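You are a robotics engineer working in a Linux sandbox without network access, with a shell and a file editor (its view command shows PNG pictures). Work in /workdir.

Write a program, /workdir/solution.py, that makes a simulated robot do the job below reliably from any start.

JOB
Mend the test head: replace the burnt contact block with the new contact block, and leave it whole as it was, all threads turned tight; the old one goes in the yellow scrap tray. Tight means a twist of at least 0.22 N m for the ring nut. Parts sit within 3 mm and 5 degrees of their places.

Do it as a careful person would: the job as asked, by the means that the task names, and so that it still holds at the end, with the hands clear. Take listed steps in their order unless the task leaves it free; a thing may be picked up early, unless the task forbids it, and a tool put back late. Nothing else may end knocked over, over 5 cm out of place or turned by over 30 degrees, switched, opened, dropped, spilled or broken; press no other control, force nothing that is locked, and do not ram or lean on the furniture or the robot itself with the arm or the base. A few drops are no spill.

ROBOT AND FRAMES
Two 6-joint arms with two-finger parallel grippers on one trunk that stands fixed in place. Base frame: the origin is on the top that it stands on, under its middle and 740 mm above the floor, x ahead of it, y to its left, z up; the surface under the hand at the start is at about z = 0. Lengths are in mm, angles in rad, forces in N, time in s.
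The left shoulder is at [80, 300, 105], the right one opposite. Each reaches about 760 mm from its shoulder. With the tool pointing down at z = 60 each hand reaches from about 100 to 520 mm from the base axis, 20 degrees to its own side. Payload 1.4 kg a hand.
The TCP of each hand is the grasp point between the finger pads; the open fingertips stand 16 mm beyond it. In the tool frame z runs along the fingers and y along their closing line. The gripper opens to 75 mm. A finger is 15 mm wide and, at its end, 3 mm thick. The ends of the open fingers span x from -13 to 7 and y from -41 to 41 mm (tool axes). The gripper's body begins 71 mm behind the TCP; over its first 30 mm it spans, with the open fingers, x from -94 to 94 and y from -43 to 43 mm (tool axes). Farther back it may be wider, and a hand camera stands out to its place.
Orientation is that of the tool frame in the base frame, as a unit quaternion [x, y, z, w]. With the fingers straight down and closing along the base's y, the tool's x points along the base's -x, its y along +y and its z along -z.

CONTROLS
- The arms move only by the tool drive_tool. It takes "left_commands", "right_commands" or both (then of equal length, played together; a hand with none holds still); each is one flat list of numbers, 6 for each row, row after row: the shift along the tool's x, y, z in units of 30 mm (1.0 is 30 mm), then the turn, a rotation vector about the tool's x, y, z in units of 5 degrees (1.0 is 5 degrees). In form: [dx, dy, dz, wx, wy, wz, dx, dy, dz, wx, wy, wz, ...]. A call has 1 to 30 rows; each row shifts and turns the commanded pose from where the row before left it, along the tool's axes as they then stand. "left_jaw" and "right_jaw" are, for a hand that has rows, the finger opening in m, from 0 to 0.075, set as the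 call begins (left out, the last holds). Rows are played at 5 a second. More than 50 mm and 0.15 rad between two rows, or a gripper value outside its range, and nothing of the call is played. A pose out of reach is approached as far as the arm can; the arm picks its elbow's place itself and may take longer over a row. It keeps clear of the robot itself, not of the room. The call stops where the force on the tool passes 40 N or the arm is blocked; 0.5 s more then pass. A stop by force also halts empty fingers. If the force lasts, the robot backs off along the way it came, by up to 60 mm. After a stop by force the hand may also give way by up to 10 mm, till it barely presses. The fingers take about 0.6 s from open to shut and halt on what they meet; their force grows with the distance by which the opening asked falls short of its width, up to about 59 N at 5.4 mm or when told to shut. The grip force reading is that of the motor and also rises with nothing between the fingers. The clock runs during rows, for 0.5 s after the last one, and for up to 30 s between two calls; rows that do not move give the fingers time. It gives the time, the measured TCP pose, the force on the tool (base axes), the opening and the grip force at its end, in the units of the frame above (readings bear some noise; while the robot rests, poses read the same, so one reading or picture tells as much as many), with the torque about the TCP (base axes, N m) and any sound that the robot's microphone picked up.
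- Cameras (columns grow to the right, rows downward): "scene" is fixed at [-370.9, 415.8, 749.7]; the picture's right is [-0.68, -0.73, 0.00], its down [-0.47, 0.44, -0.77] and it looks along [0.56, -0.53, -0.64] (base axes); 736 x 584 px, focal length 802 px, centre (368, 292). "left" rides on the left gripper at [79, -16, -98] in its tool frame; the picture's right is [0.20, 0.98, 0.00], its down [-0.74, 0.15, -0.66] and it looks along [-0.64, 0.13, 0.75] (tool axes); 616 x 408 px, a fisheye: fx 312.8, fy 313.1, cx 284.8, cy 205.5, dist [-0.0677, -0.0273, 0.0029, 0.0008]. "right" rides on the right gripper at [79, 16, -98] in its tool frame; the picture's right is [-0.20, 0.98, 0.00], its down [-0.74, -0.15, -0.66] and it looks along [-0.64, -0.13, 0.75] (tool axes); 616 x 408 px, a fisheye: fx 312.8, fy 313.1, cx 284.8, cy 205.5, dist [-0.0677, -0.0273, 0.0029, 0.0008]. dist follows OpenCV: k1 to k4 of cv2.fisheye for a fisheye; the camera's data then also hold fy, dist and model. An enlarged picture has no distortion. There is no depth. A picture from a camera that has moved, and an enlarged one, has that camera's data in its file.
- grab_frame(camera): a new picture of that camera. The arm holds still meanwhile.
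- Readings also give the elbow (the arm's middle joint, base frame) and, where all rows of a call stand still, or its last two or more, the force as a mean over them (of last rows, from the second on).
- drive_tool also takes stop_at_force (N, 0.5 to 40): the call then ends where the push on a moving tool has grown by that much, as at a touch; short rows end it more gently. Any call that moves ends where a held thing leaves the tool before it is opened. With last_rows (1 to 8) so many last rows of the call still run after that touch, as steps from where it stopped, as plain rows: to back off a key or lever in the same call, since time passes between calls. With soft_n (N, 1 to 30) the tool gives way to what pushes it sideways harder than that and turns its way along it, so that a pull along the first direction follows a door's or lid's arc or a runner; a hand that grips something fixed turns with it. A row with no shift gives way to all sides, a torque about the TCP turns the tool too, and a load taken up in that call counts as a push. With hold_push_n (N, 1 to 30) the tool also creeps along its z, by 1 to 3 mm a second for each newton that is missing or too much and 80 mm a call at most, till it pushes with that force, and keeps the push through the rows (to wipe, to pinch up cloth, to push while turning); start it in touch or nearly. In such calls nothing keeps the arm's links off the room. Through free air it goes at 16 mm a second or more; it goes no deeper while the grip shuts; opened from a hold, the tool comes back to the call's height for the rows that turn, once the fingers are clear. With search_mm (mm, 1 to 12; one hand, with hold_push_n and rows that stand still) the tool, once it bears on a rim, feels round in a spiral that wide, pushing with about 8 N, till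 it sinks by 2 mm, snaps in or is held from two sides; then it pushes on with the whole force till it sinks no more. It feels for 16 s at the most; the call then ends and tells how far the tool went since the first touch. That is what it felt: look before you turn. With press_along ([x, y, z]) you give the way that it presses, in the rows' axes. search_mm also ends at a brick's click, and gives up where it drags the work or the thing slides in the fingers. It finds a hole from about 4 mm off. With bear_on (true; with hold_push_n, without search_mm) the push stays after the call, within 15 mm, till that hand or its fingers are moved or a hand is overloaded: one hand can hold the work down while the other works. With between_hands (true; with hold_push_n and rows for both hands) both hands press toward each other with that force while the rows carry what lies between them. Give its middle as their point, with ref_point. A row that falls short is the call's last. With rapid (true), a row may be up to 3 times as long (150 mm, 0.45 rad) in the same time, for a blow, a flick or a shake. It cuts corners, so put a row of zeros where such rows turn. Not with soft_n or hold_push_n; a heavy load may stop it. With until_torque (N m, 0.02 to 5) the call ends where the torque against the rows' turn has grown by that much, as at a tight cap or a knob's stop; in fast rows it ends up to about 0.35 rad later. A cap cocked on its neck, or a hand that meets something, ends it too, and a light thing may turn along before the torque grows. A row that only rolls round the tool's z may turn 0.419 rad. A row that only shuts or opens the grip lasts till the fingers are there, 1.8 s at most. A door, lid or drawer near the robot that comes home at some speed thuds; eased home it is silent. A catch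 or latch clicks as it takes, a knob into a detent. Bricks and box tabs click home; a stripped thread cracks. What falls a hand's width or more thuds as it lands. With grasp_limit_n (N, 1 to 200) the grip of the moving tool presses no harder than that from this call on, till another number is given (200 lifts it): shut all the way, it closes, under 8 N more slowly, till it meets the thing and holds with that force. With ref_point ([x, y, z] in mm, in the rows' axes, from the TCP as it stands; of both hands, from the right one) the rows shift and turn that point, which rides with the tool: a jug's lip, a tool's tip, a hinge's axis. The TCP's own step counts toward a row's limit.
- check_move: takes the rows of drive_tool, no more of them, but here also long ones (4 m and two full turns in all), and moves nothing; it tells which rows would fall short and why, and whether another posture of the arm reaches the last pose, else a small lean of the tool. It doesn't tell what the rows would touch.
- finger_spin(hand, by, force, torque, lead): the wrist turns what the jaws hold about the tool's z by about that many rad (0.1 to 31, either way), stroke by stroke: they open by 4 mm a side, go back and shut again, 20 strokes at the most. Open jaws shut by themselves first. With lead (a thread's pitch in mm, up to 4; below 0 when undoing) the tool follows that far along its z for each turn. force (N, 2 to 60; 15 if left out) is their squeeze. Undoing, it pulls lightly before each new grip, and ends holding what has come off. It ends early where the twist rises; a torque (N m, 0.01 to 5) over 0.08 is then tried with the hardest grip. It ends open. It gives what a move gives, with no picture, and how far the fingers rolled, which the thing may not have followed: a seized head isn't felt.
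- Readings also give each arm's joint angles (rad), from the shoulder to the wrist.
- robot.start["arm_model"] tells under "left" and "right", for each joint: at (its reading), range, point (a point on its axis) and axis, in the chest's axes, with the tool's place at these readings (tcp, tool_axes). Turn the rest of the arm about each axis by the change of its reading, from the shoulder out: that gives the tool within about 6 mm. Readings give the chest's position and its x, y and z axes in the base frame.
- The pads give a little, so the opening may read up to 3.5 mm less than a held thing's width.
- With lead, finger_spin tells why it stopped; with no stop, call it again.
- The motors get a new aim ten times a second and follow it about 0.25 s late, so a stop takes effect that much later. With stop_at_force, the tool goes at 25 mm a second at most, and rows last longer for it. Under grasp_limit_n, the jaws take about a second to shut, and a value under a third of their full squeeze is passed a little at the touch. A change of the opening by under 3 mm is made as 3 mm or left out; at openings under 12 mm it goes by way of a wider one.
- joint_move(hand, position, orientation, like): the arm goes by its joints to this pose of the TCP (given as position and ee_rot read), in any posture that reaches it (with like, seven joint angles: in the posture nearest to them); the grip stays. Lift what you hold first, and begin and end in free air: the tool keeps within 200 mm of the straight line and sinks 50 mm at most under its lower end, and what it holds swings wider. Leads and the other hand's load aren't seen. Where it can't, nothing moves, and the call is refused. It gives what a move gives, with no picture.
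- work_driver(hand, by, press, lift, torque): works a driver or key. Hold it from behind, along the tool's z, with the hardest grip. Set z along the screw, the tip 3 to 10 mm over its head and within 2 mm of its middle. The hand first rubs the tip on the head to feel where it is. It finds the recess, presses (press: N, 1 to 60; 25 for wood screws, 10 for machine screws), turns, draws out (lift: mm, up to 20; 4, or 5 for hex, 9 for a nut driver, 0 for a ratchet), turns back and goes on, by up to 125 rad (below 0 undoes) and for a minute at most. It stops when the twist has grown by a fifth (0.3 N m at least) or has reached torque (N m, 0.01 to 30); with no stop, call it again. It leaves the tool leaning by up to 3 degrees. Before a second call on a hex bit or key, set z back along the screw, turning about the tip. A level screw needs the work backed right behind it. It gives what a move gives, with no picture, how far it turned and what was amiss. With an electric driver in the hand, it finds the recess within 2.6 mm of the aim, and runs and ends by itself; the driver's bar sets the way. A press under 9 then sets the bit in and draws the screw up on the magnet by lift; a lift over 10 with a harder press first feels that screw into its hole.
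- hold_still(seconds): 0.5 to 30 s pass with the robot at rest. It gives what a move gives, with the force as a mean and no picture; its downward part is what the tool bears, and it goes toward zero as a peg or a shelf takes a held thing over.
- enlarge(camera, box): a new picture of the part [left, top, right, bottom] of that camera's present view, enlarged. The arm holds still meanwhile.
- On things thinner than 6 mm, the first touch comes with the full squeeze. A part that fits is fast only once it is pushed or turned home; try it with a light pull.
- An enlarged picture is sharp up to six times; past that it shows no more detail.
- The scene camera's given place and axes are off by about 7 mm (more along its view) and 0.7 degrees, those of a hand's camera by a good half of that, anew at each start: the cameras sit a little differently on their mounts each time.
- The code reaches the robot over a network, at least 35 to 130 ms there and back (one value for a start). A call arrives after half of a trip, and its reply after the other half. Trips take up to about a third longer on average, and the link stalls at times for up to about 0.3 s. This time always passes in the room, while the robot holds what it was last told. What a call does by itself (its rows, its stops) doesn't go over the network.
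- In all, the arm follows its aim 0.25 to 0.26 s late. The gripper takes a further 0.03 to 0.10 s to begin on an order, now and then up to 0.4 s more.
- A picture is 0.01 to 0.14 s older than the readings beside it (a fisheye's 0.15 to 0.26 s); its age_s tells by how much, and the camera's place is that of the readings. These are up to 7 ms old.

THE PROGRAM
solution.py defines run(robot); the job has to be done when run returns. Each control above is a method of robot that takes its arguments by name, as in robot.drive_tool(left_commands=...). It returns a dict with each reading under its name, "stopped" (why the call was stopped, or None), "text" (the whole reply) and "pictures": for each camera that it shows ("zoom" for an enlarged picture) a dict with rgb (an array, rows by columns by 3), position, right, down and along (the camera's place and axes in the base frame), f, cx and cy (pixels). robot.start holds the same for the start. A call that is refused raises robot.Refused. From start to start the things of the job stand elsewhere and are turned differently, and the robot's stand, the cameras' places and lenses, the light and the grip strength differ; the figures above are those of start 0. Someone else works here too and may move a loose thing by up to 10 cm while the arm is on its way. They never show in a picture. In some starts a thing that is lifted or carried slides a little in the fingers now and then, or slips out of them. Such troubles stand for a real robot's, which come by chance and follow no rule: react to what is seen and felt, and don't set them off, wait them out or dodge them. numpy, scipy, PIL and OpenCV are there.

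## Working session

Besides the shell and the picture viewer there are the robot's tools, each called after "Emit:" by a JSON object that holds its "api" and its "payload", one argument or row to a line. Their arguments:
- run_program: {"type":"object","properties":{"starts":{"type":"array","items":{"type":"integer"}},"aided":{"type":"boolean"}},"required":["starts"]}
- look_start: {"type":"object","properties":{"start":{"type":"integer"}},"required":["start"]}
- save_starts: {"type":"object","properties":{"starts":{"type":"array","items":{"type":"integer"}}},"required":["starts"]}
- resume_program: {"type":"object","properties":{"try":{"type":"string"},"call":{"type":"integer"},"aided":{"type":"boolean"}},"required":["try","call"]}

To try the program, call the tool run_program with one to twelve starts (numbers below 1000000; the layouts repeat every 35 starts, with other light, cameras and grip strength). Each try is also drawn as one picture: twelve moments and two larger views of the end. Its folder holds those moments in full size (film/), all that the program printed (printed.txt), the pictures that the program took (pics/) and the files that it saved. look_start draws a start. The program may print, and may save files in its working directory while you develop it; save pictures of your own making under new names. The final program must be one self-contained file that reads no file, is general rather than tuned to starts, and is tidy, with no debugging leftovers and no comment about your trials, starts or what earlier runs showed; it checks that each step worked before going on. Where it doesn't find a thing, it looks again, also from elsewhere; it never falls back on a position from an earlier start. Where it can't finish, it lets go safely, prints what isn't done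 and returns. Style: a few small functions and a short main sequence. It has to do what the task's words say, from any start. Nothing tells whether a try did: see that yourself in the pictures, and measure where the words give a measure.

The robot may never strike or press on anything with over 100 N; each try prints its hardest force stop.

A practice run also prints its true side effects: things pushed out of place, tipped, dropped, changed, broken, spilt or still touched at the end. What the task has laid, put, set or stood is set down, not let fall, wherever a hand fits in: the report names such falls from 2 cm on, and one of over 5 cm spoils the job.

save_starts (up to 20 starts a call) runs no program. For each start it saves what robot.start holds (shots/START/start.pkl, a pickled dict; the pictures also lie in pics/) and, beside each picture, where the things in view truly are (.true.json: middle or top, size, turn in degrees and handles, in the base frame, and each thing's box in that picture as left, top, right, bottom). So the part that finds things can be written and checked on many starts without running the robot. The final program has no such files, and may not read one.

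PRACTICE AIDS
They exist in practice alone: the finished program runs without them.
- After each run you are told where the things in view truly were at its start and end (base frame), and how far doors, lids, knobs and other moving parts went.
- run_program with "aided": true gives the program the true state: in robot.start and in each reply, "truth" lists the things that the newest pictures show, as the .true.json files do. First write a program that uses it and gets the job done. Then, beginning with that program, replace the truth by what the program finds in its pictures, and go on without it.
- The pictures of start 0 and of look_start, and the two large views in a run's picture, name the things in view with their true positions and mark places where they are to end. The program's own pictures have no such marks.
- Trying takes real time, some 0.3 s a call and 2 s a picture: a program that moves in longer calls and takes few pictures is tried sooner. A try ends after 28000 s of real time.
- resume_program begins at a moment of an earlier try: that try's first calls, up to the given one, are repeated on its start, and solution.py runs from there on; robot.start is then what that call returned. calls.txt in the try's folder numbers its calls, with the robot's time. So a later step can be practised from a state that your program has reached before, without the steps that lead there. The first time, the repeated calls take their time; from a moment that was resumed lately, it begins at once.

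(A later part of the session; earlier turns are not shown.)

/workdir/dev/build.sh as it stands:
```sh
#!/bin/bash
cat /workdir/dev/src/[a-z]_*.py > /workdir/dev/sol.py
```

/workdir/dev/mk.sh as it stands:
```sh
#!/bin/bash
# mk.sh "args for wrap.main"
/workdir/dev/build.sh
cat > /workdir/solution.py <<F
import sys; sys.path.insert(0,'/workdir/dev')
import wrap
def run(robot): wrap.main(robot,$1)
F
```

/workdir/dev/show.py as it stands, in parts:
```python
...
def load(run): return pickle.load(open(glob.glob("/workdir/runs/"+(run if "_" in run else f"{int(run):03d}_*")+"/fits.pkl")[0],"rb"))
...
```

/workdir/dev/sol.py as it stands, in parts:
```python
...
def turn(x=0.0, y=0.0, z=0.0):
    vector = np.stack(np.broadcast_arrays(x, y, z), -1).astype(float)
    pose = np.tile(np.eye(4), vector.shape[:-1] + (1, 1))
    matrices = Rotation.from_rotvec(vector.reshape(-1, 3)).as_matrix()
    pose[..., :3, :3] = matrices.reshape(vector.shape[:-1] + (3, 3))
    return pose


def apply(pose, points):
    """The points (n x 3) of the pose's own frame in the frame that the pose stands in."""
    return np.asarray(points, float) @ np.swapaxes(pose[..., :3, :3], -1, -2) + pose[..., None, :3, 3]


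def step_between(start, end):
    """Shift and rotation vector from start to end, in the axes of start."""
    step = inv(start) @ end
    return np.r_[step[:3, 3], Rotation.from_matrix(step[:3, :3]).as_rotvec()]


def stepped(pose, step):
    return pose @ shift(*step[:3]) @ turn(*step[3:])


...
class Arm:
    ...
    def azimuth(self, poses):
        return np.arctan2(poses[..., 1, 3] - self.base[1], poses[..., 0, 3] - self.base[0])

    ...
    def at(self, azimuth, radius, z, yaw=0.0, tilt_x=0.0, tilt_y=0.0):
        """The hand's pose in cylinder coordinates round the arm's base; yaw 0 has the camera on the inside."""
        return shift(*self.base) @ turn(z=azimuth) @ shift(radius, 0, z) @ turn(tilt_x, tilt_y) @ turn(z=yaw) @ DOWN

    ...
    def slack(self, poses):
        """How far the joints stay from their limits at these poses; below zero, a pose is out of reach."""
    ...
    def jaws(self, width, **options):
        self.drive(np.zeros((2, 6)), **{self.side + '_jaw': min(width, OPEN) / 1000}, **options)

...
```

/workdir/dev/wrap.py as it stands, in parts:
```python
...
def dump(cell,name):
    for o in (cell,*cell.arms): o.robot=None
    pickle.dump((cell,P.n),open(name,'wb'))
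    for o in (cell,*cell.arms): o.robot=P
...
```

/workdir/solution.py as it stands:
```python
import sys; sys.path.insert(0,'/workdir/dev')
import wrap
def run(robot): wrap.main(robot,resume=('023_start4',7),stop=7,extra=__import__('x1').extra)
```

```bash
cd /workdir/dev; python3 - <<'E'
import cv2,numpy as np
ims=[cv2.imread(f'../shots/{s}/pics/000_scene.png') for s in (16,24,33,1)]
ims=[i[180:584,100:700] for i in ims]
cv2.imwrite('m.png',np.vstack([np.hstack(ims[:2]),np.hstack(ims[2:])]))
E
cat kin.py | head -60; python3 -c "
import pickle
d=pickle.load(open('../shots/0/start.pkl','rb'));print(d['arm_model'])"
```

```text
import numpy as np, pickle
from scipy.spatial.transform import Rotation as Rot
def fk(m,q,chest=np.array([0,0,105.])):
    T=np.eye(4)
    for i in range(7):
        a=np.array(m['axis'][i]); 
        if not a.any(): continue
        a=a/np.linalg.norm(a)
        R=Rot.from_rotvec(a*(q[i]-m['at'][i])).as_matrix(); p=np.array(m['point'][i])
        A=np.eye(4);A[:3,:3]=R;A[:3,3]=p-R@p
        T=T@A
    B=np.eye(4);B[:3,:3]=np.array(m['tool_axes']).T;B[:3,3]=m['tcp']
    T=T@B;T[:3,3]+=chest
    return T
if __name__=='__main__':
    np.set_printoptions(precision=3,suppress=True,linewidth=150)
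    for s in (0,3,12):
      d=pickle.load(open(f'shots/{s}/start.pkl','rb'))
      for side in ('left','right'):
        m=d['arm_model'][side]
        q=[0,0,0,np.pi/2,np.pi/2,np.pi/2,0]
        print(fk(m,q)[:3].ravel())
        # joints at the reference posture
        T=np.eye(4)
        for i in range(7):
            a=np.array(m['axis'][i])
            if not a.any(): continue
            a=a/np.linalg.norm(a);p=np.array(m['point'][i])
            if s==0: print(i,T[:3,:3]@p+T[:3,3],T[:3,:3]@a)
            R=Rot.from_rotvec(a*(q[i]-m['at'][i])).as_matrix()
            A=np.eye(4);A[:3,:3]=R;A[:3,3]=p-R@p
            T=T@A
    for s in range(35):
      d=pickle.load(open(f'shots/{s}/start.pkl','rb'))
      print(s,d['left_position'],d['right_position'],d['left_ee_rot'],d['right_ee_rot'], d['pictures']['scene']['position'],d['pictures']['scene']['f'],d['pictures']['left']['f'])
{'left': {'at': [0.00209, 0.4468, 0.0, 1.34495, 1.37741, 1.57324, -0.00087], 'range': [[-2.58309, 3.01942], [-1.53589, 2.05949], [0.0, 0.0], [0.03491, 3.05433], [-1.53589, 1.53589], [0.03491, 3.10669], [-2.05949, 2.05949]], 'point': [[60.0, 300.0, -40.9], [80.0, 299.9, 0.0], [80.0, 299.9, 0.0], [194.1, 299.7, 238.1], [446.3, 299.1, 243.0], [483.7, 299.1, 167.9], [443.2, 299.3, 133.7]], 'axis': [[0.0, 0.0, -1.0], [0.0022, 1.0, 0.0], [0.0, 0.0, 0.0], [0.0022, 1.0, 0.0], [0.0022, 1.0, 0.0], [0.9996, -0.0022, -0.0276], [0.0276, -0.0025, 0.9996]], 'slides': [False, False, False, False, False, False, False], 'tcp': [395.7, 299.7, 4.0], 'tool_axes': [[-0.9996, 0.0031, 0.0276], [0.0031, 1.0, 0.0024], [-0.0276, 0.0025, -0.9996]]}, 'right': {'at': [0.00663, 0.45605, 0.0, 1.28474, 1.42419, 1.56521, 0.01047], 'range': [[-2.58309, 3.01942], [-1.53589, 2.05949], [0.0, 0.0], [0.03491, 3.05433], [-1.53589, 1.53589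], [0.03491, 3.10669], [-2.05949, 2.05949]], 'point': [[60.0, -300.0, -40.9], [80.0, -299.8, 0.0], [80.0, -299.8, 0.0], [196.3, -299.1, 237.0], [447.9, -297.4, 254.7], [485.6, -297.2, 179.8], [445.3, -297.3, 145.4]], 'axis': [[0.0, 0.0, 1.0], [-0.0066, 1.0, 0.0], [0.0, 0.0, 0.0], [-0.0066, 1.0, 0.0], [-0.0066, 1.0, 0.0], [-0.9997, -0.0066, 0.0235], [-0.0235, 0.0054, -0.9997]], 'slides': [False, False, False, False, False, False, False], 'tcp': [398.3, -296.4, 15.5], 'tool_axes': [[-0.9997, 0.0038, 0.0235], [0.0039, 1.0, 0.0053], [-0.0235, 0.0054, -0.9997]]}}
```

View /workdir/dev/m.png

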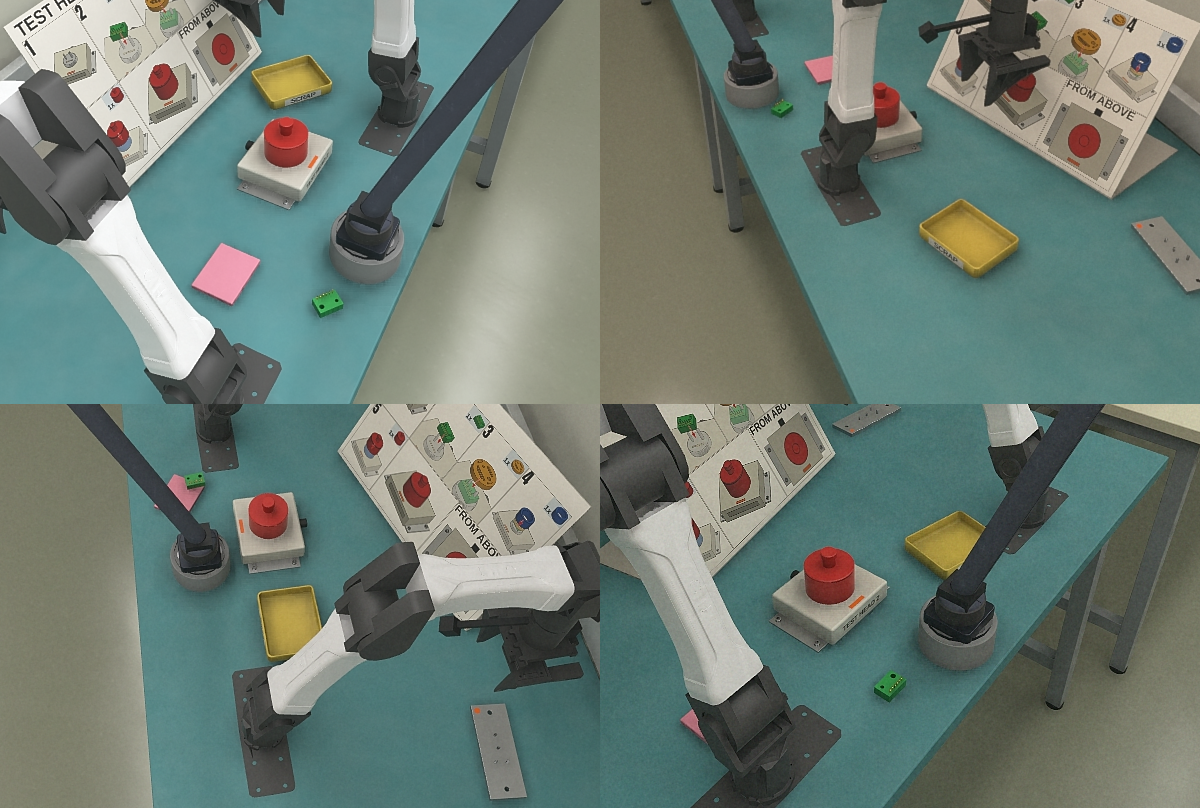

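```bash
cd /workdir/runs; sed -n '/== 5/,$p' 023_start33/log.txt | cut -c1-190 | head -40; echo; sed -n '/== 5/,$p' 023_start24/log.txt | cut -c1-170 | head -60; cat ../dev/x1.py | head -30
```

```text
[158 220] == 5 put on the new contact block (real 344s, checks 19)
[158 220] TROUBLE no way was found
[165 238]   travel left [  2.2 193.1 101.8] y162.7 t0.7 miss [1.4 4.4 4. ] cost 5.6 rank 0
[261 247]  grasp new contact block left [ 0.  0. 19.] y180.0 t0.0 34
[266 268]   travel left [ 29.  172.5  58.7] y-86.5 t6.4 miss [ 2.2 -4.2  1.1] cost 0.0 rank 0
[268 269]   spot new contact block True [ 20.9 182.9  10.1] y93.3 t0.9 m0.93 #21
[270 272]    odd drive_tool {'left hand out of reach, approached as far as the arm can': "row 1 (row 1: the arm would meet the robot's body; short by 3.0 mm and 0.017 rad)"}
[271 273]    odd drive_tool {'left hand out of reach, approached as far as the arm can': "row 1 (row 1: the arm would meet the robot's body; short by 10.0 mm and 0.087 rad)"}
[272 274]    odd drive_tool {'left hand out of reach, approached as far as the arm can': "row 1 (row 1: the arm would meet the robot's body; short by 27.0 mm and 0.087 rad)"}
[273 275]    odd drive_tool {'left hand out of reach, approached as far as the arm can': "row 1 (row 1: the arm would meet the robot's body; short by 9.0 mm and 0.035 rad)"}
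[274 276]    odd drive_tool {'left hand out of reach, approached as far as the arm can': "row 1 (row 1: the arm would meet the robot's body; short by 9.0 mm and 0.035 rad)"}
[276 279] TROUBLE the fingers did not close on the new contact block
Trying again: the fingers did not close on the new contact block.
[316 287]    odd drive_tool {'left hand out of reach, approached as far as the arm can': "row 1 (row 1: the arm would meet the robot's body; short by 3.0 mm and 0.0 rad)"}
[316 287]   travel left [ 25.8 179.2  60.8] y-86.7 t5.3 miss [  5.4  -7.7 -36.4] cost 7.6 rank 7
[424 288] TROUBLE the left arm did not get out of the way
Trying again: the left arm did not get out of the way.
[463 311]    odd drive_tool {'left hand out of reach, approached as far as the arm can': "row 1 (row 1: the arm would meet the robot's body; short by 6.0 mm and 0.0 rad)"}
[463 311]   travel left [ 25.8 177.9  61.5] y-86.7 t5.2 miss [  5.9  -6.7 -35.8] cost 7.6 rank 7
[556 327] TROUBLE no hand can take the new contact block
Trying again: no hand can take the new contact block.
[558 337]   travel left [ 18.8 186.9  96.6] y-8.2 t0.2 miss [-3.8 -3.9 -1.3] cost 6.1 rank 0
[638 348] TROUBLE no hand can take the new contact block
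Trying again: no hand can take the new contact block.
[640 360]   travel left [ 23.2 186.   99.5] y-9.4 t0.2 miss [ 3.1 -1.   1.6] cost 6.2 rank 0
[721 374] TROUBLE no hand can take the new contact block
Trying again: no hand can take the new contact block.
[723 384]   travel left [ 22.6 187.5  98.4] y-9.4 t0.4 miss [ 2.7 -2.4  0.5] cost 6.2 rank 0
[802 395] TROUBLE no hand can take the new contact block
Trying again: no hand can take the new contact block.
[804 407]   travel left [ 23.  186.2  98.5] y-9.5 t0.6 miss [ 3.2 -0.9  0.6] cost 6.2 rank 0
[883 419] TROUBLE no hand can take the new contact block
Trying again: no hand can take the new contact block.
[885 430]   travel left [ 21.6 186.7  99.7] y-9.5 t0.1 miss [ 2.2 -1.5  1.8] cost 6.2 rank 0
[966 444] TROUBLE no hand can take the new contact block
Trying again: no hand can take the new contact block.
Stopped: the new contact block could not be brought to its place. Not done: put on the new contact block, put on the guide plate, put on the ring nut, put on the dust hood.
[966 444] end real 949s cpu 15s

[154 207] == 5 put on the new contact block (real 329s, checks 19)
[157 218]   travel right [  98.1 -109.3   92.8] y156.9 t0.7 miss [-0.1  1.  -1.7] cost 7.4 rank 0
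[159 219] TROUBLE no hand can take the new contact block
Trying again: no hand can take the new contact block.
[162 222]   travel right [  99.8 -111.2   92.9] y156.6 t0.9 miss [-1.5 -3.5 -1.6] cost 7.2 rank 0
[164 223] TROUBLE no hand can take the new contact block
Trying again: no hand can take the new contact block.
[167 226]   travel right [ 100.8 -108.9   94.2] y156.0 t0.2 miss [-0.6 -1.1 -0.3] cost 7.1 rank 0
[170 227]  grasp new contact block right [ 0.  0. 20.] y180.0 t28.6 34
[173 232]   travel right [ 38.2 -77.   59.2] y120.6 t29.8 miss [3.3 2.5 3.2] cost 0.0 rank 0
[175 233]   spot new contact block True [ 36.6 -76.5  -0.1] y-60.0 t0.9 m0.96 #22
[182 242]   closed 33.2 [-0.7  0.5 18.8] y179.6 t28.4
[183 243] TROUBLE no way was found
Trying again: no way was found.
[185 246]    stop: stopped in row 9 (right hand): the held thing left the tool; the commanded pose is now the measured one
[185 246] TROUBLE the new contact block has left the fingers
Trying again: the new contact block has left the fingers.
[188 250]   travel right [188.2 -90.9  94.3] y58.6 t0.3 miss [-1.4  0.  -0.2] cost 0.4 rank 0
[192 251]  grasp new contact block right [ 0.  0. 19.] y90.0 t0.0 24
[195 260]   travel right [153.1 -71.1  59.6] y155.9 t20.6 miss [-1.   1.   4.1] cost 0.0 rank 0
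[197 261]   spot new contact block True [148.9 -81.1   9.2] y65.0 t12.3 m0.61 #24
[203 268]   closed 24.3 [ 0.1 -1.  18.2] y90.0 t0.5
[206 273]   travel right [ 177.2 -198.6  105. ] y91.1 t0.6 miss [3.9 0.8 3.3] cost 3.0 rank 0
[208 274]   grip [-0.2 -2.4 21. ] y95.5 t0.2 m0.45 #25
[208 274]   head [ 177.  -201.7   -0.7] y-0.1 t0.0 m0.88 #25 lean [0.1 1.3] held [ 0.3  5.7 84.7] y-4.3 t0.6
[211 278]   grip [-0.1 -2.3 21. ] y95.6 t0.7 m0.41 #26
[211 278]   head [ 176.4 -201.6   -0.5] y0.2 t0.0 m0.93 #26 lean [0.2 1.2] held [-0.  -2.7 70.7] y-1.1 t0.4
[214 281]   grip [-0.7 -3.1 21.3] y95.4 t2.5 m0.47 #27
[214 281]   head [ 177.1 -201.9   -0.6] y0.1 t0.0 m0.93 #27 lean [0.2 1.2] held [ 1.3  1.  64.7] y0.3 t2.2
[217 285]   grip [-0.5 -3.5 21.2] y94.2 t3.3 m0.49 #28
[217 285]   head [ 176.4 -200.8   -0.7] y0.2 t0.0 m0.92 #28 lean [0.3 1.2] held [-0.3 -1.4 65.3] y0.8 t0.9
[220 289]   grip [-0.5 -3.3 20.9] y93.3 t5.2 m0.53 #29
[220 289]   head [ 176.5 -201.3   -1. ] y0.1 t0.0 m0.92 #29 lean [0.3 1.1] held [ 0.7  1.  64.8] y1.0 t2.0
[223 294]   grip [-0.7 -3.9 20.6] y92.0 t5.6 m0.51 #30
[223 294]   head [ 176.6 -200.8   -1. ] y0.2 t0.0 m0.90 #30 lean [0.2 1.1] held [-1.1 -1.4 64.9] y1.5 t1.0
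[226 297]   grip [-0.4 -4.3 20.5] y91.9 t5.6 m0.53 #31
[226 297]   head [ 176.3 -200.7   -1. ] y0.1 t0.0 m0.89 #31 lean [0.2 1.1] held [ 0.4  0.6 64.9] y-0.1 t0.1
[229 301]   grip [-0.5 -4.  20.6] y92.1 t5.6 m0.50 #32
[229 301]   head [ 176.6 -201.    -0.9] y0.1 t0.0 m0.88 #32 lean [0.2 1.1] held [-1.3 -0.1 65. ] y-0.1 t0.5
[232 305]   grip [-0.2 -3.9 20.4] y92.0 t5.6 m0.51 #33
[232 305]   head [ 176.2 -200.6   -0.9] y0.2 t0.0 m0.87 #33 lean [0.2 1.2] held [ 0.6  0.  64.3] y0.2 t0.0
[235 309]   grip [-0.3 -3.9 20.1] y92.0 t5.6 m0.53 #34
[235 309]   head [ 176.3 -200.8   -1. ] y0.2 t0.0 m0.88 #34 lean [0.2 1.1] held [ 0.7 -0.  64.4] y-0.1 t0.3
[238 313]   grip [-0.4 -4.1 20.4] y92.1 t5.8 m0.54 #35
[238 313]   head [ 176.6 -200.7   -0.9] y0.0 t0.0 m0.87 #35 lean [0.2 1.1] held [-0.1 -0.9 65.2] y-0.1 t0.3
[241 316]   grip [-0.5 -3.9 20.1] y92.2 t5.6 m0.54 #36
[241 316]   head [ 176.8 -201.3   -0.6] y-0.0 t0.0 m0.90 #36 lean [0.3 1.2] held [-0.1  1.1 65.1] y0.2 t0.3
[242 318]    stop: stopped in row 6 (right hand): the held thing left the tool; the commanded pose is now the measured one
[242 318] TROUBLE the new contact block has left the fingers
Trying again: the new contact block has left the fingers.
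[245 324]   travel right [ 179.3 -200.4   94.8] y-19.6 t0.3 miss [ 1.6 -2.5  0.4] cost 3.2 rank 0
[247 325] TROUBLE no hand can take the new contact block
Trying again: no hand can take the new contact block.
[398 327] TROUBLE no way was found
[403 344]   travel right [ 213.7 -171.6   96.4] y40.8 t0.3 miss [0.3 0.8 2. ] cost 1.3 rank 0
[407 350]   travel right [ 113.2 -101.5   94. ] y151.0 t0.5 miss [ 2.4  0.8 -0.4] cost 6.1 rank 0
[409 351] TROUBLE no hand can take the new contact block
Trying again: no hand can take the new contact block.
[571 353] TROUBLE no way was found
[577 374]   travel right [ 216.9 -171.7   95.4] y39.8 t0.5 miss [2.7 2.9 1.1] cost 1.3 rank 0
from sol import *
import wrap,sol,pickle
def extra(cell):
    for limit in (200,40,200,40):
        sol.GRIP_FORCE=limit
        arm=sol.take(cell,cell.nut,None);o=[];t0=wrap.P.t
        try:
            for i in range(40):
                d=(1,1,-1,-1)[i//2%4]*12
                arm.drive(np.array([[d,0,0,0,0,0]]*2)/ROW_UNITS);o.append(f"{wrap.P.last[arm.side+'_grasp_force']:.0f}")
                if i%10==9: arm.find_grip(arm.look());o.append(str(inv(arm.grip)[:3,3].round(1)))
            arm.lower(50,5);arm.release();arm.lift(25)
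        except Trouble: o.append('LOST');arm.jaws(75)
        print(limit,t0,*o)
    raise SystemExit
```

```bash
cd /workdir/dev; python3 show.py 023_start24 3 420 22 23 24 25 30 37
```

```text
(no output)
```

View /workdir/dev/m.png

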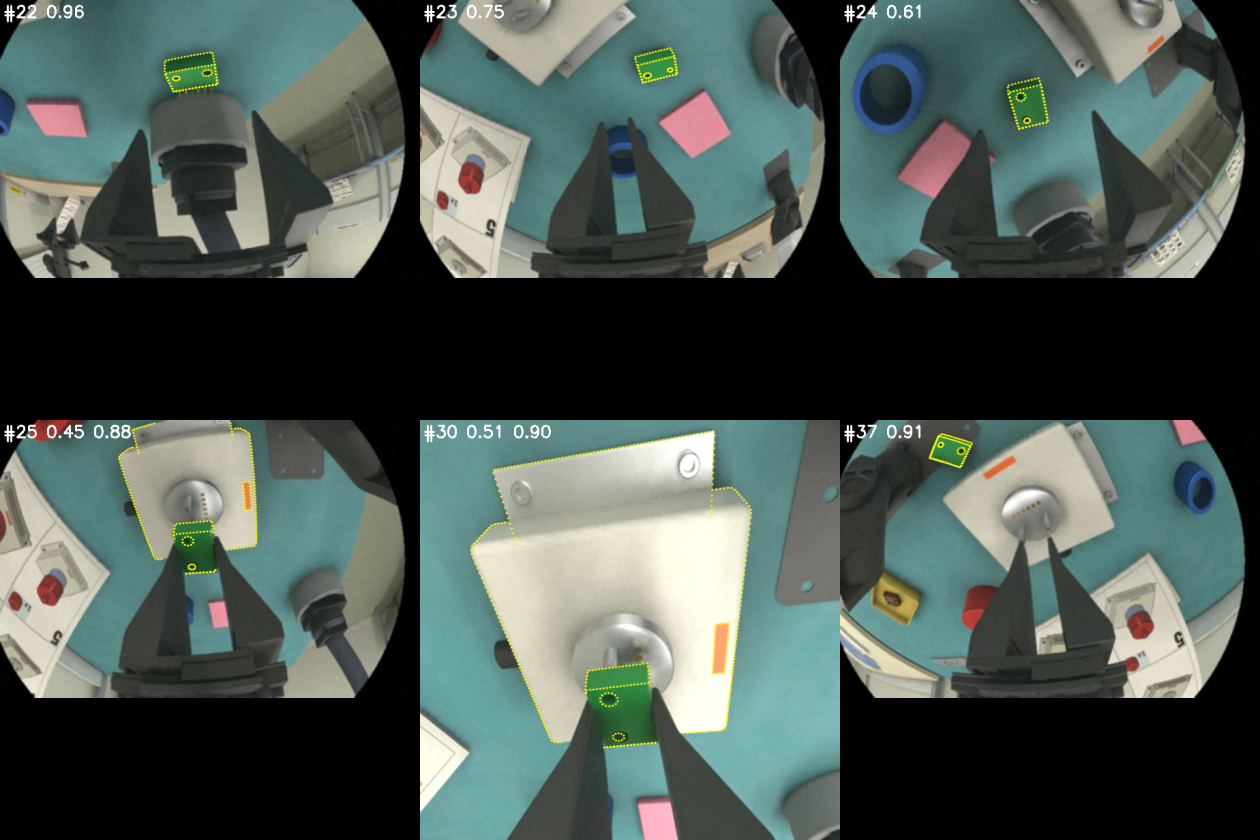

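```bash
cd /workdir/dev; grep -E "== [12]" ../runs/023_start13/log.txt; cat > x2.py <<'E'
from sol import *
import wrap,sol,pickle
def extra(cell):
    arm=cell.arms[0];rng=np.random.default_rng(0);out=[]
    arm.lean=np.zeros(2)
    def ask(path):
        rows=arm.rows([arm.pose,*path])
        try: return cell.robot.check_move(left_commands=rows.ravel().tolist())['text']
        except cell.robot.Refused as e: return 'REFUSED '+str(e)
    for width in (75,44):
      arm.jaws(width)
      for i in range(330):
        z=rng.uniform(12,110);yaw=rng.uniform(-2,2);tx,ty=(0,0) if i%3==0 else (rng.uniform(-.5,.5),rng.uniform(-.7,.7))
        r=np.linspace(240,51,28)
        path=[arm.at(.6,260,90,yaw/2),*arm.at(.6,r,z,yaw,tx,ty)]
        out.append(('base',width,z,yaw,tx,ty,np.array(path),ask(path)))
    for i in range(120):
        z=rng.uniform(12,110);yaw=rng.uniform(-2,2);az=np.arctan2(-300,-60)+rng.uniform(-.35,.35)
        r=np.linspace(180,369,28)
        path=[arm.at(az,200,90,yaw/2),*arm.at(az,r,z,yaw)]
        out.append(('mast',44,z,yaw,az,0,np.array(path),ask(path)))
    pickle.dump(out,open('self.pkl','wb'))
    for o in out[:3]+out[-3:]: print(o[:6],o[-1][:400])
    raise SystemExit
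E
./mk.sh "resume=('023_start13',1),stop=1,extra=__import__('x2').extra"
```

```text
[19 22] == 1 take off the dust hood (real 45s, checks 3)
[40 45] == 2 take off the ring nut (real 78s, checks 6)
```

Emit:
{"api": "resume_program", "payload": {
  "try": "runs/023_start13",
  "call": 19
}}

```text
start 13: the program ran to its end; ended at 69 s after 782 calls; force stops 0; side effects: none; picture: runs/026_start13/film.png
truly, at the start (base frame, mm): new contact block middle [292.0, 0.0, 10.0], turned 90.0 degrees; dust hood middle [175.0, 0.0, 66.0], turned -90.0 degrees; yellow scrap tray top [253.0, -268.0, 4.0], turned -90.0 degrees; yellow scrap tray middle [253.0, -268.0, 11.0], turned -90.0 degrees; nest plate middle [455.0, -440.0, 9.0], turned -95.0 degrees; antistatic pad middle [155.0, 220.0, 4.0], turned -90.0 degrees; leaflet middle [460.0, -2.0, 133.0], turned -87.0 degrees
truly, at the end (base frame, mm): new contact block middle [292.0, 0.0, 10.0], turned 90.0 degrees; dust hood middle [175.0, 0.0, 66.0], turned -90.0 degrees; yellow scrap tray top [253.0, -268.0, 4.0], turned -90.0 degrees; yellow scrap tray middle [253.0, -268.0, 11.0], turned -90.0 degrees; nest plate middle [455.0, -440.0, 9.0], turned -95.0 degrees; antistatic pad middle [155.0, 220.0, 4.0], turned -90.0 degrees; leaflet middle [460.0, -2.0, 133.0], turned -87.0 degrees
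('base', 75, 74.42224535750252, -0.9208531449445188, 0, 0) left hand would fall short: row 22, 23, 24, 25, 26, 27, 28, 29 (row 22: the arm would meet the robot's body; short by 8.0 mm and 0.0 rad; no clear posture reaches the last pose from here)
('base', 75, 16.01540534574708, -1.9338894578858836, 0.3132702392002724, 0.5778578081888104) left hand would fall short: row 24, 25, 26, 27, 28, 29 (row 24: the arm would meet the robot's body; short by 6.0 mm and 0.0 rad; no clear posture reaches the last pose from here)
('base', 75, 71.45030602518364, 0.9179862439359936, 0.04362499146542287, 0.6091013933028755) left hand would fall short: row 2, 3, 4, 5, 6, 7, 8, 9, 23, 24, 25, 26, 27, 28, 29 (row 2: joint 4 at its end (1 is at the shoulder); short by 6.0 mm and 0.192 rad; no clear posture reaches the last pose from here)
('mast', 44, 39.17212062009113, -0.8546512762880298, np.float64(-1.4460879395813047), 0) left hand would fall short: row 7, 8, 9, 10, 11, 12, 13, 14, 15, 16, 17, 18, 19, 20, 21, 22, 23, 24, 25, 26, 27, 28, 29 (row 7: the arm would meet the robot's body; short by 4.0 mm and 0.0 rad; another posture of the arm reaches the last pose)
('mast', 44, 54.44229356803957, 1.2377011867342613, np.float64(-2.0133588963222806), 0) left hand would fall short: row 1, 2, 3, 4, 5, 6, 7, 8, 9, 10, 11, 12, 13, 14, 15, 16, 17, 18, 19, 20, 21, 22, 23, 24, 25, 26, 27, 28, 29 (row 1: the arm would meet the robot's body; short by 62.0 mm and 0.052 rad; no clear posture reaches the last pose from here; it does with the tool turned by [0.0, 0.262, 0.0] rad about the base axes)
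('mast', 44, 57.21652640179932, -0.12969719519437106, np.float64(-1.68256156289944), 0) left hand would fall short: row 1, 2, 3, 4, 5, 6, 7, 8, 9, 10, 11, 12, 13, 14, 15, 16, 17, 18, 19, 20, 21, 22, 23, 24, 25, 26, 27, 28, 29 (row 1: the arm would meet the robot's body; short by 24.0 mm and 0.087 rad; no clear posture reaches the last pose from here; it does with the tool turned by [-0.262, 0.07, 0.0] rad about the base axes)
```

```bash
cd /workdir/dev; cat > t9.py <<'E'
from sol import *
import pickle,re
import matplotlib;matplotlib.use('Agg');import matplotlib.pyplot as plt
D=pickle.load(open('../runs/026_start13/self.pkl','rb'))
def parse(d):
    t=d[-1]
    if 'fall short' not in t: return None,None,None
    rows=[int(x) for x in re.findall(r'\d+',t.split('row',1)[1].split('(')[0])]
    why=t.split('(',1)[1].split(':',1)[1].split(';')[0]
    sh=re.search(r'short by ([\d.]+) mm',t)
    return rows,why,float(sh.group(1)) if sh else None
if __name__=='__main__':
    from collections import Counter
    print(Counter((d[0],parse(d)[1]) for d in D))
    fig,ax=plt.subplots(1,3,figsize=(15,5))
    for d in D:
        rows,why,sh=parse(d)
        if not rows: continue
        if d[0]=='base' and d[4]==0 and 'body' in why and rows[0]>2:
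            r=np.linspace(240,51,28)[rows[0]-2]+sh
            ax[int(d[1]==44)].scatter(np.degrees(d[3]),r,c=d[2],vmin=12,vmax=110,cmap='jet')
        if d[0]=='mast' and 'body' in why:
            p=d[6][rows[0]-1][:3,3];ax[2].scatter(p[0],p[1],c=np.degrees(d[3]),vmin=-115,vmax=115,cmap='jet',marker='o' if rows[0]>2 else 'x')
    ax[2].axis('equal');[a.grid() for a in ax]
    plt.tight_layout();plt.savefig('m.png',dpi=75)
E
python3 t9.py
```

```text
Traceback (most recent call last):
  File "/workdir/dev/t9.py", line 3, in <module>
    import matplotlib;matplotlib.use('Agg');import matplotlib.pyplot as plt
    ^^^^^^^^^^^^^^^^^
ModuleNotFoundError: No module named 'matplotlib'
```

View /workdir/dev/m.png

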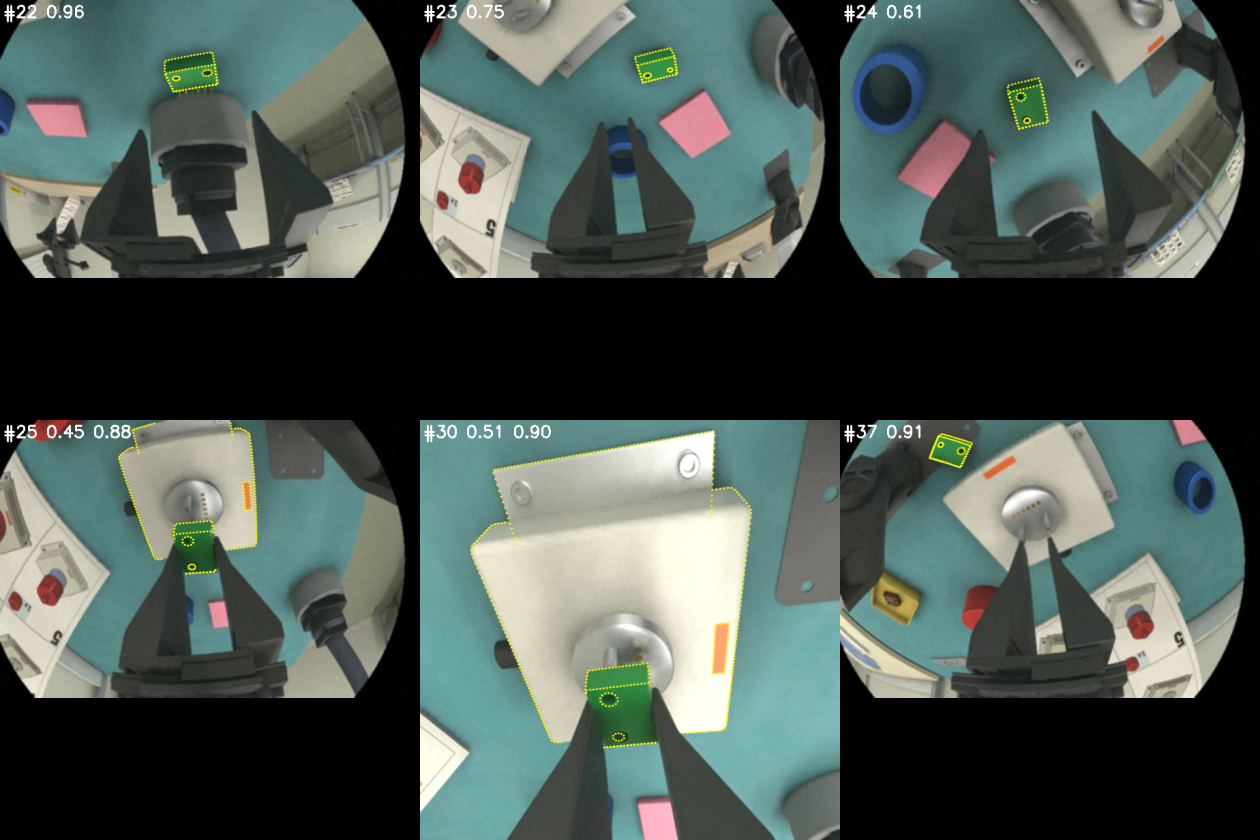

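```bash
cd /workdir/dev; sed -i '/^import matplotlib/d; /^if __name__/,$d' t9.py; cat >> t9.py <<'E'
if __name__=='__main__':
    from collections import Counter
    print(Counter((d[0],parse(d)[1]) for d in D))
    for w in (75,44):
        T={}
        for d in D:
            rows,why,sh=parse(d)
            if rows and d[0]=='base' and d[1]==w and d[4]==0 and 'body' in why and rows[0]>2:
                T.setdefault((int((np.degrees(d[3])+120)//20),int((d[2]-12)//33)),[]).append(np.linspace(240,51,28)[rows[0]-2]+sh)
        print(w,'yaw',*[f'{y:4d}' for y in range(-110,120,20)])
        for z in range(3): print('z',28+33*z,' ',*[f'{np.mean(T[y,z]):4.0f}' if (y,z) in T else '   -' for y in range(12)])
    o=[]
    for d in D:
        rows,why,sh=parse(d)
        if d[0]=='mast' and rows and 'body' in why and rows[0]>2:
            p=d[6][rows[0]-1][:3,3];o.append((round(np.degrees(d[3])),*p.round().astype(int).tolist()))
    print(sorted(o))
E
python3 t9.py
```

```text
Counter({('base', " the arm would meet the robot's body"): 580, ('mast', " the arm would meet the robot's body"): 111, ('base', ' joint 4 at its end (1 is at the shoulder)'): 74, ('mast', None): 9, ('base', ' joint 6 at its end (1 is at the shoulder)'): 5, ('base', ' joint 4, 6 at its end (1 is at the shoulder)'): 1})
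75 yaw -110  -90  -70  -50  -30  -10   10   30   50   70   90  110
z 28    134  127  122  117  157  162  129  107  116  124  130  135
z 61    139  126  120  114  138  146  114   96  115    -  122  143
z 94    122  112  111  102  104  114   78   86  104  113  117  118
44 yaw -110  -90  -70  -50  -30  -10   10   30   50   70   90  110
z 28    122  115  112  117  153  163  140   98  101  115  115  135
z 61    116  109  111  109  141  140  118   91   98  111  114  118
z 94    106  100  101   95  103  112   90   86   92   99    -  109
[(-105, 75, 43, 103), (-85, 87, 66, 84), (-82, 62, 78, 105), (-77, 66, 99, 47), (-77, 102, 18, 71), (-73, 70, 99, 40), (-53, 90, 87, 25), (-51, 69, 71, 78), (-49, 87, 87, 39), (-45, 57, 85, 82), (-31, 74, 99, 21), (-18, 57, 106, 33), (8, 46, 36, 103), (12, 54, 85, 55), (38, 29, 45, 110), (38, 62, -41, 86), (43, 29, 45, 105), (49, 66, 43, 47), (66, 32, 66, 48), (74, 57, 22, 99), (77, 49, 22, 110), (83, -1, 65, 80), (84, 72, 43, 32), (86, 10, 84, 15), (87, 86, 51, 30), (89, -9, 67, 75), (90, -3, 58, 88), (92, 69, 50, 19), (97, 81, 65, 36), (101, 73, 64, 47), (102, 19, 75, 36)]
```

```bash
cd /workdir/dev; cat > x2.py <<'E'
from sol import *
import wrap,sol,pickle
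def extra(cell):
    arm=cell.arms[0];rng=np.random.default_rng(1);out=[]
    arm.lean=np.zeros(2)
    def ask(path):
        rows=arm.rows([arm.pose,*path])
        try: return cell.robot.check_move(left_commands=rows.ravel().tolist())['text']
        except cell.robot.Refused as e: return 'REFUSED '+str(e)
    arm.jaws(54)
    while len(out)<700:
        z=rng.uniform(12,110);yaw=rng.uniform(-1.9,1.9);tx,ty=(0,0) if len(out)%3==0 else (rng.uniform(-.5,.5),rng.uniform(-.7,.5))
        phi=rng.uniform(-.9,1.9);d=np.linspace(210,20,25)
        xy=np.c_[d*np.cos(phi),d*np.sin(phi)]-arm.base[:2];az=np.arctan2(xy[:,1],xy[:,0]);r=norm(xy,axis=1)
        line=arm.at(az,r,z,yaw,tx,ty);ok=(arm.slack(line)>0)&(r>165)
        if not ok[-15:].all(): continue
        k=len(ok)-np.argmin(np.r_[ok[::-1],False]);line=line[k:]
        path=[arm.at(0,260,90,yaw/2),arm.at(-.8,max(r[k],200),z,yaw,tx,ty),arm.at((az[k]-.8)/2,r[k],z,yaw,tx,ty),*line]
        out.append(('mast',54,z,yaw,tx,ty,np.array(path),ask(path)))
    pickle.dump(out,open('self.pkl','wb'))
    raise SystemExit
E
./mk.sh "resume=('023_start13',1),stop=1,extra=__import__('x2').extra"
```

```text
(no output)
```

Emit:
{"api": "resume_program", "payload": {
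  "try": "runs/023_start13",
  "call": 19
}}

```text
start 13: the program ran to its end; ended at 64 s after 701 calls; force stops 0; side effects: none; picture: runs/027_start13/film.png
truly, at the start (base frame, mm): new contact block middle [292.0, 0.0, 10.0], turned 90.0 degrees; dust hood middle [175.0, 0.0, 66.0], turned -90.0 degrees; yellow scrap tray top [253.0, -268.0, 4.0], turned -90.0 degrees; yellow scrap tray middle [253.0, -268.0, 11.0], turned -90.0 degrees; nest plate middle [455.0, -440.0, 9.0], turned -95.0 degrees; antistatic pad middle [155.0, 220.0, 4.0], turned -90.0 degrees; leaflet middle [460.0, -2.0, 133.0], turned -87.0 degrees
truly, at the end (base frame, mm): new contact block middle [292.0, 0.0, 10.0], turned 90.0 degrees; dust hood middle [175.0, 0.0, 66.0], turned -90.0 degrees; yellow scrap tray top [253.0, -268.0, 4.0], turned -90.0 degrees; yellow scrap tray middle [253.0, -268.0, 11.0], turned -90.0 degrees; nest plate middle [455.0, -440.0, 9.0], turned -95.0 degrees; antistatic pad middle [155.0, 220.0, 4.0], turned -90.0 degrees; leaflet middle [460.0, -2.0, 133.0], turned -87.0 degrees
```

```bash
cd /workdir/dev; cat > t10.py <<'E'
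from t9 import *
from scipy.optimize import least_squares
class R: pass
r=R();r.start=pickle.load(open('../shots/13/start.pkl','rb'));arm=Arm(r,'left')
D2=pickle.load(open('../runs/027_start13/self.pkl','rb'))
B=[]
for d in D+D2:
    rows,why,sh=parse(d)
    if rows and 'body' in why and rows[0]>(2 if len(d[6])==29 and d in D else 4) if False else rows and 'body' in why and rows[0]>4:
        a,b=d[6][rows[0]-2],d[6][rows[0]-1];L=norm(a[:3,3]-b[:3,3])
        B.append((d[0]=='mast',d[1],stepped(a,step_between(a,b)*np.clip(1-sh/L,0,1)),d[2:6]))
mast=np.array([b[0] for b in B]);W=np.array([b[1] for b in B]);P=np.array([b[2] for b in B]);print(len(B),mast.sum())
def seg(p,a,b):
    t=np.clip(((p-a)*(b-a)).sum(-1)/((b-a)**2).sum(-1),0,1);return norm(p-a-t[...,None]*(b-a),axis=-1)
def spheres(x,w):
    # tool frame: x,y,z,r
    s=[(0,k*(w/2+x[0]),x[1],x[2]) for k in(1,-1)]+[(x[3],k*(w/2+x[4]),x[5],x[6]) for k in(1,-1)]+[(x[7],k*(w/2+x[8]),x[9],x[10]) for k in(1,-1)]
    s+=[(x[11],x[12],x[13],x[14]),(x[15],0,x[16],x[17]),(x[18],k0:=0,x[19],x[20])]
    return np.array(s,float)
x0=np.array([0,5,10, -20,12,-45,30, -70,15,-60,25, 79,-16,-98,30, -44,-110,40, 0,-90,45,   72,0,40,  20,110,55,45, 52,60,30,-.32],float)
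def model(x,P=P,W=W,detail=False):
    out=np.zeros(len(P));det=np.zeros(len(P),int)
    for w in np.unique(W):
        m=W==w;s=spheres(x,w);pts=apply(P[m],s[:,:3]);wr=P[m]@WRIST;az=arm.azimuth(wr)
        pts=np.concatenate([pts,apply(turn(z=az),[(x[21],0,x[22])])+wr[:,None,:3,3]],1);rad=np.r_[s[:,3],x[23]]
        sh=arm.base+np.c_[x[24]*np.cos(az),x[24]*np.sin(az),np.full(len(az),x[25])]
        d=np.stack([norm(pts-sh[:,None],axis=-1)-x[26],seg(pts,arm.base-(0,0,50),arm.base+(0,0,60))-x[27],seg(pts,np.array([0,0,-50.]),np.array([0,0,x[29]]))-x[28],seg(pts,np.array([0,0,70.]),np.array([x[31]*600,0,670]))-x[30]],-1)-rad[:,None]
        out[m]=d.min((1,2));det[m]=d.reshape(len(d),-1).argmin(1)
    return (out,det) if detail else out
if __name__=='__main__':
    sc=np.full(len(x0),15.);sc[-1]=.05
    f=least_squares(lambda x:np.r_[model(x),(x-x0)/sc*3],x0,loss='soft_l1',f_scale=3,x_scale=sc)
    np.set_printoptions(precision=1,suppress=True,linewidth=160);print(f.x,f.x[-1]*100);o,det=model(f.x,detail=True)
    for m in (mast,~mast): print(np.percentile(o[m],[0,1,5,25,50,75,95,99,100]))
    for k in np.unique(det): print((int(k//4),int(k%4)),(det==k).sum(),o[det==k].std().round(1),end='; ')
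E
python3 t10.py
```

```text
1219 639
[  -0.2    2.5   14.5   -5.7    6.5  -62.2   25.2  -67.4    2.2  -59.4   32.9   81.7  -20.1  -94.9   21.1  -53.7 -124.3   49.5   -6.6  -92.9   33.3   64.2
  -12.    36.     7.8  105.2   55.1   53.8   46.4   44.2   19.8   -0.3] -31.755252060570555
[-14.7 -12.8  -8.9  -3.2   0.1   3.    7.2  11.5  15.3]
[-17.7 -12.8  -8.   -3.1   0.    3.2  13.6  25.2  47.3]
(0, 0) 34 5.6; (0, 1) 20 8.0; (0, 2) 31 4.7; (0, 3) 2 3.7; (1, 0) 36 3.2; (1, 1) 18 6.1; (1, 2) 159 5.7; (1, 3) 12 3.6; (2, 0) 112 5.4; (2, 2) 9 3.7; (3, 0) 93 3.0; (3, 1) 2 1.2; (3, 2) 27 3.8; (3, 3) 22 3.9; (4, 0) 17 9.5; (4, 2) 21 4.9; (4, 3) 34 3.4; (5, 0) 25 3.8; (5, 2) 85 6.2; (5, 3) 75 4.0; (6, 0) 198 7.3; (6, 1) 7 12.9; (6, 2) 11 4.5; (6, 3) 84 4.5; (7, 0) 11 14.5; (7, 2) 2 0.2; (7, 3) 3 8.7; (8, 0) 7 7.4; (9, 3) 62 3.1; 
```

```bash
cd /workdir/dev; cat > t11.py <<'E'
from t10 import *
np.set_printoptions(precision=0,suppress=True,linewidth=160)
# finger spheres (x,y-offset,z,r) mirrored; fixed spheres; motor; capsules
F0=[(0,2,8,8),(-10,5,-25,18),(-12,6,-60,25),(-67,3,-59,30)]
S0=[(82,-20,-95,22),(45,-10,-85,18),(-50,0,-120,45),(-44,0,-190,40)]
x0=np.r_[np.ravel(F0),np.ravel(S0),64,-12,36, 48,5,115, 40,15,250,25, 46,44,20,-32.]
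def model(x,detail=False):
    out=np.zeros(len(P));det=np.zeros(len(P),int);nf=len(F0)*4;ns=len(S0)*4;F=x[:nf].reshape(-1,4);S=x[nf:nf+ns].reshape(-1,4);y=x[nf+ns:]
    for w in np.unique(W):
        m=W==w;s=np.r_[F+(0,w/2,0,0),(F+(0,w/2,0,0))*(1,-1,1,1),S];pts=apply(P[m],s[:,:3]);wr=P[m]@WRIST;az=arm.azimuth(wr)
        pts=np.concatenate([pts,apply(turn(z=az),[(y[0],0,y[1])])+wr[:,None,:3,3]],1);rad=np.r_[s[:,3],y[2]]
        loc=np.einsum('nij,nki->nkj',turn(z=az)[:,:3,:3],pts-arm.base)
        d=np.stack([seg(loc,np.array([0,0,0.]),np.array([y[4],0,y[5]]))-y[3],seg(loc,np.array([20,0,105.]),np.array([y[7],0,y[8]]))-y[9],seg(pts,np.array([0,0,-50.]),np.array([0,0,y[11]]))-y[10],seg(pts,np.array([0,0,70.]),np.array([y[13]*6,0,670]))-y[12]],-1)-rad[:,None]
        out[m]=d.min((1,2));det[m]=d.reshape(len(d),-1).argmin(1)
    return (out,det) if detail else out
f=least_squares(lambda x:np.r_[model(x),(x-x0)/5],x0,loss='soft_l1',f_scale=4)
print(f.x[:32].reshape(-1,4),f.x[32:]);o,det=model(f.x,detail=True)
for m in (mast,~mast): print(np.percentile(o[m],[0,1,5,25,50,75,95,99,100]))
for k in np.unique(det): print((int(k//4),int(k%4)),(det==k).sum(),o[det==k].std().round(1),end='; ')
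print()
for i in np.argsort(-o)[:8]: print(o[i].round(),mast[i],P[i,:3,3],np.round(B[i][3],2).tolist(),W[i])
E
python3 t11.py
```

```text
1219 639
[[  -3.   -4.    3.   16.]
 [  -5.    4.  -29.   18.]
 [  -1.   14.  -63.   17.]
 [ -67.    2.  -59.   33.]
 [  81.  -20.  -98.   22.]
 [  55.  -12.  -80.   10.]
 [ -40.   13. -104.   47.]
 [ -56.    6. -189.   28.]] [ 64.  -8.  36.  49.  15. 107.  40.   9. 252.   7.  47.  44.  20. -31.]
[-15. -13.  -9.  -3.   0.   3.   7.  10.  13.]
[-19. -11.  -8.  -3.  -0.   3.  11.  18.  43.]
(0, 0) 39 6.6; (0, 2) 31 5.0; (0, 3) 2 4.0; (1, 0) 40 2.5; (1, 2) 5 1.6; (2, 0) 79 3.5; (2, 2) 4 4.6; (3, 0) 9 10.5; (3, 2) 23 5.0; (3, 3) 30 3.7; (4, 0) 34 6.1; (4, 2) 136 5.7; (4, 3) 10 2.4; (5, 0) 33 2.7; (5, 2) 42 2.1; (6, 0) 82 2.9; (6, 2) 10 1.9; (6, 3) 21 3.9; (7, 0) 27 3.5; (7, 2) 86 6.3; (7, 3) 76 4.0; (8, 0) 171 6.9; (8, 1) 31 8.6; (8, 2) 12 4.2; (8, 3) 84 4.5; (9, 0) 5 3.4; (9, 2) 1 0.0; (10, 0) 27 10.3; (10, 3) 1 0.0; (11, 0) 1 0.0; (11, 1) 2 1.7; (11, 3) 3 3.3; (12, 3) 62 3.0; 
43.0 False [232. 418.  16.] [16.43, -0.69, -0.44, -0.45] 44
36.0 False [177. 380.  14.] [13.6, 1.86, -0.49, 0.04] 44
32.0 False [164. 371.  20.] [20.2, 1.94, -0.4, 0.34] 44
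24.0 False [142. 356.  70.] [70.23, 0.16, -0.49, 0.4] 44
23.0 False [206. 400.  14.] [14.42, -0.61, -0.49, -0.27] 44
19.0 False [137. 353.  61.] [60.63, -0.26, 0.1, 0.49] 75
18.0 False [142. 356.  34.] [34.26, 0.49, -0.42, 0.47] 75
18.0 False [162. 370.  76.] [76.44, 0.43, -0.47, -0.0] 44
```

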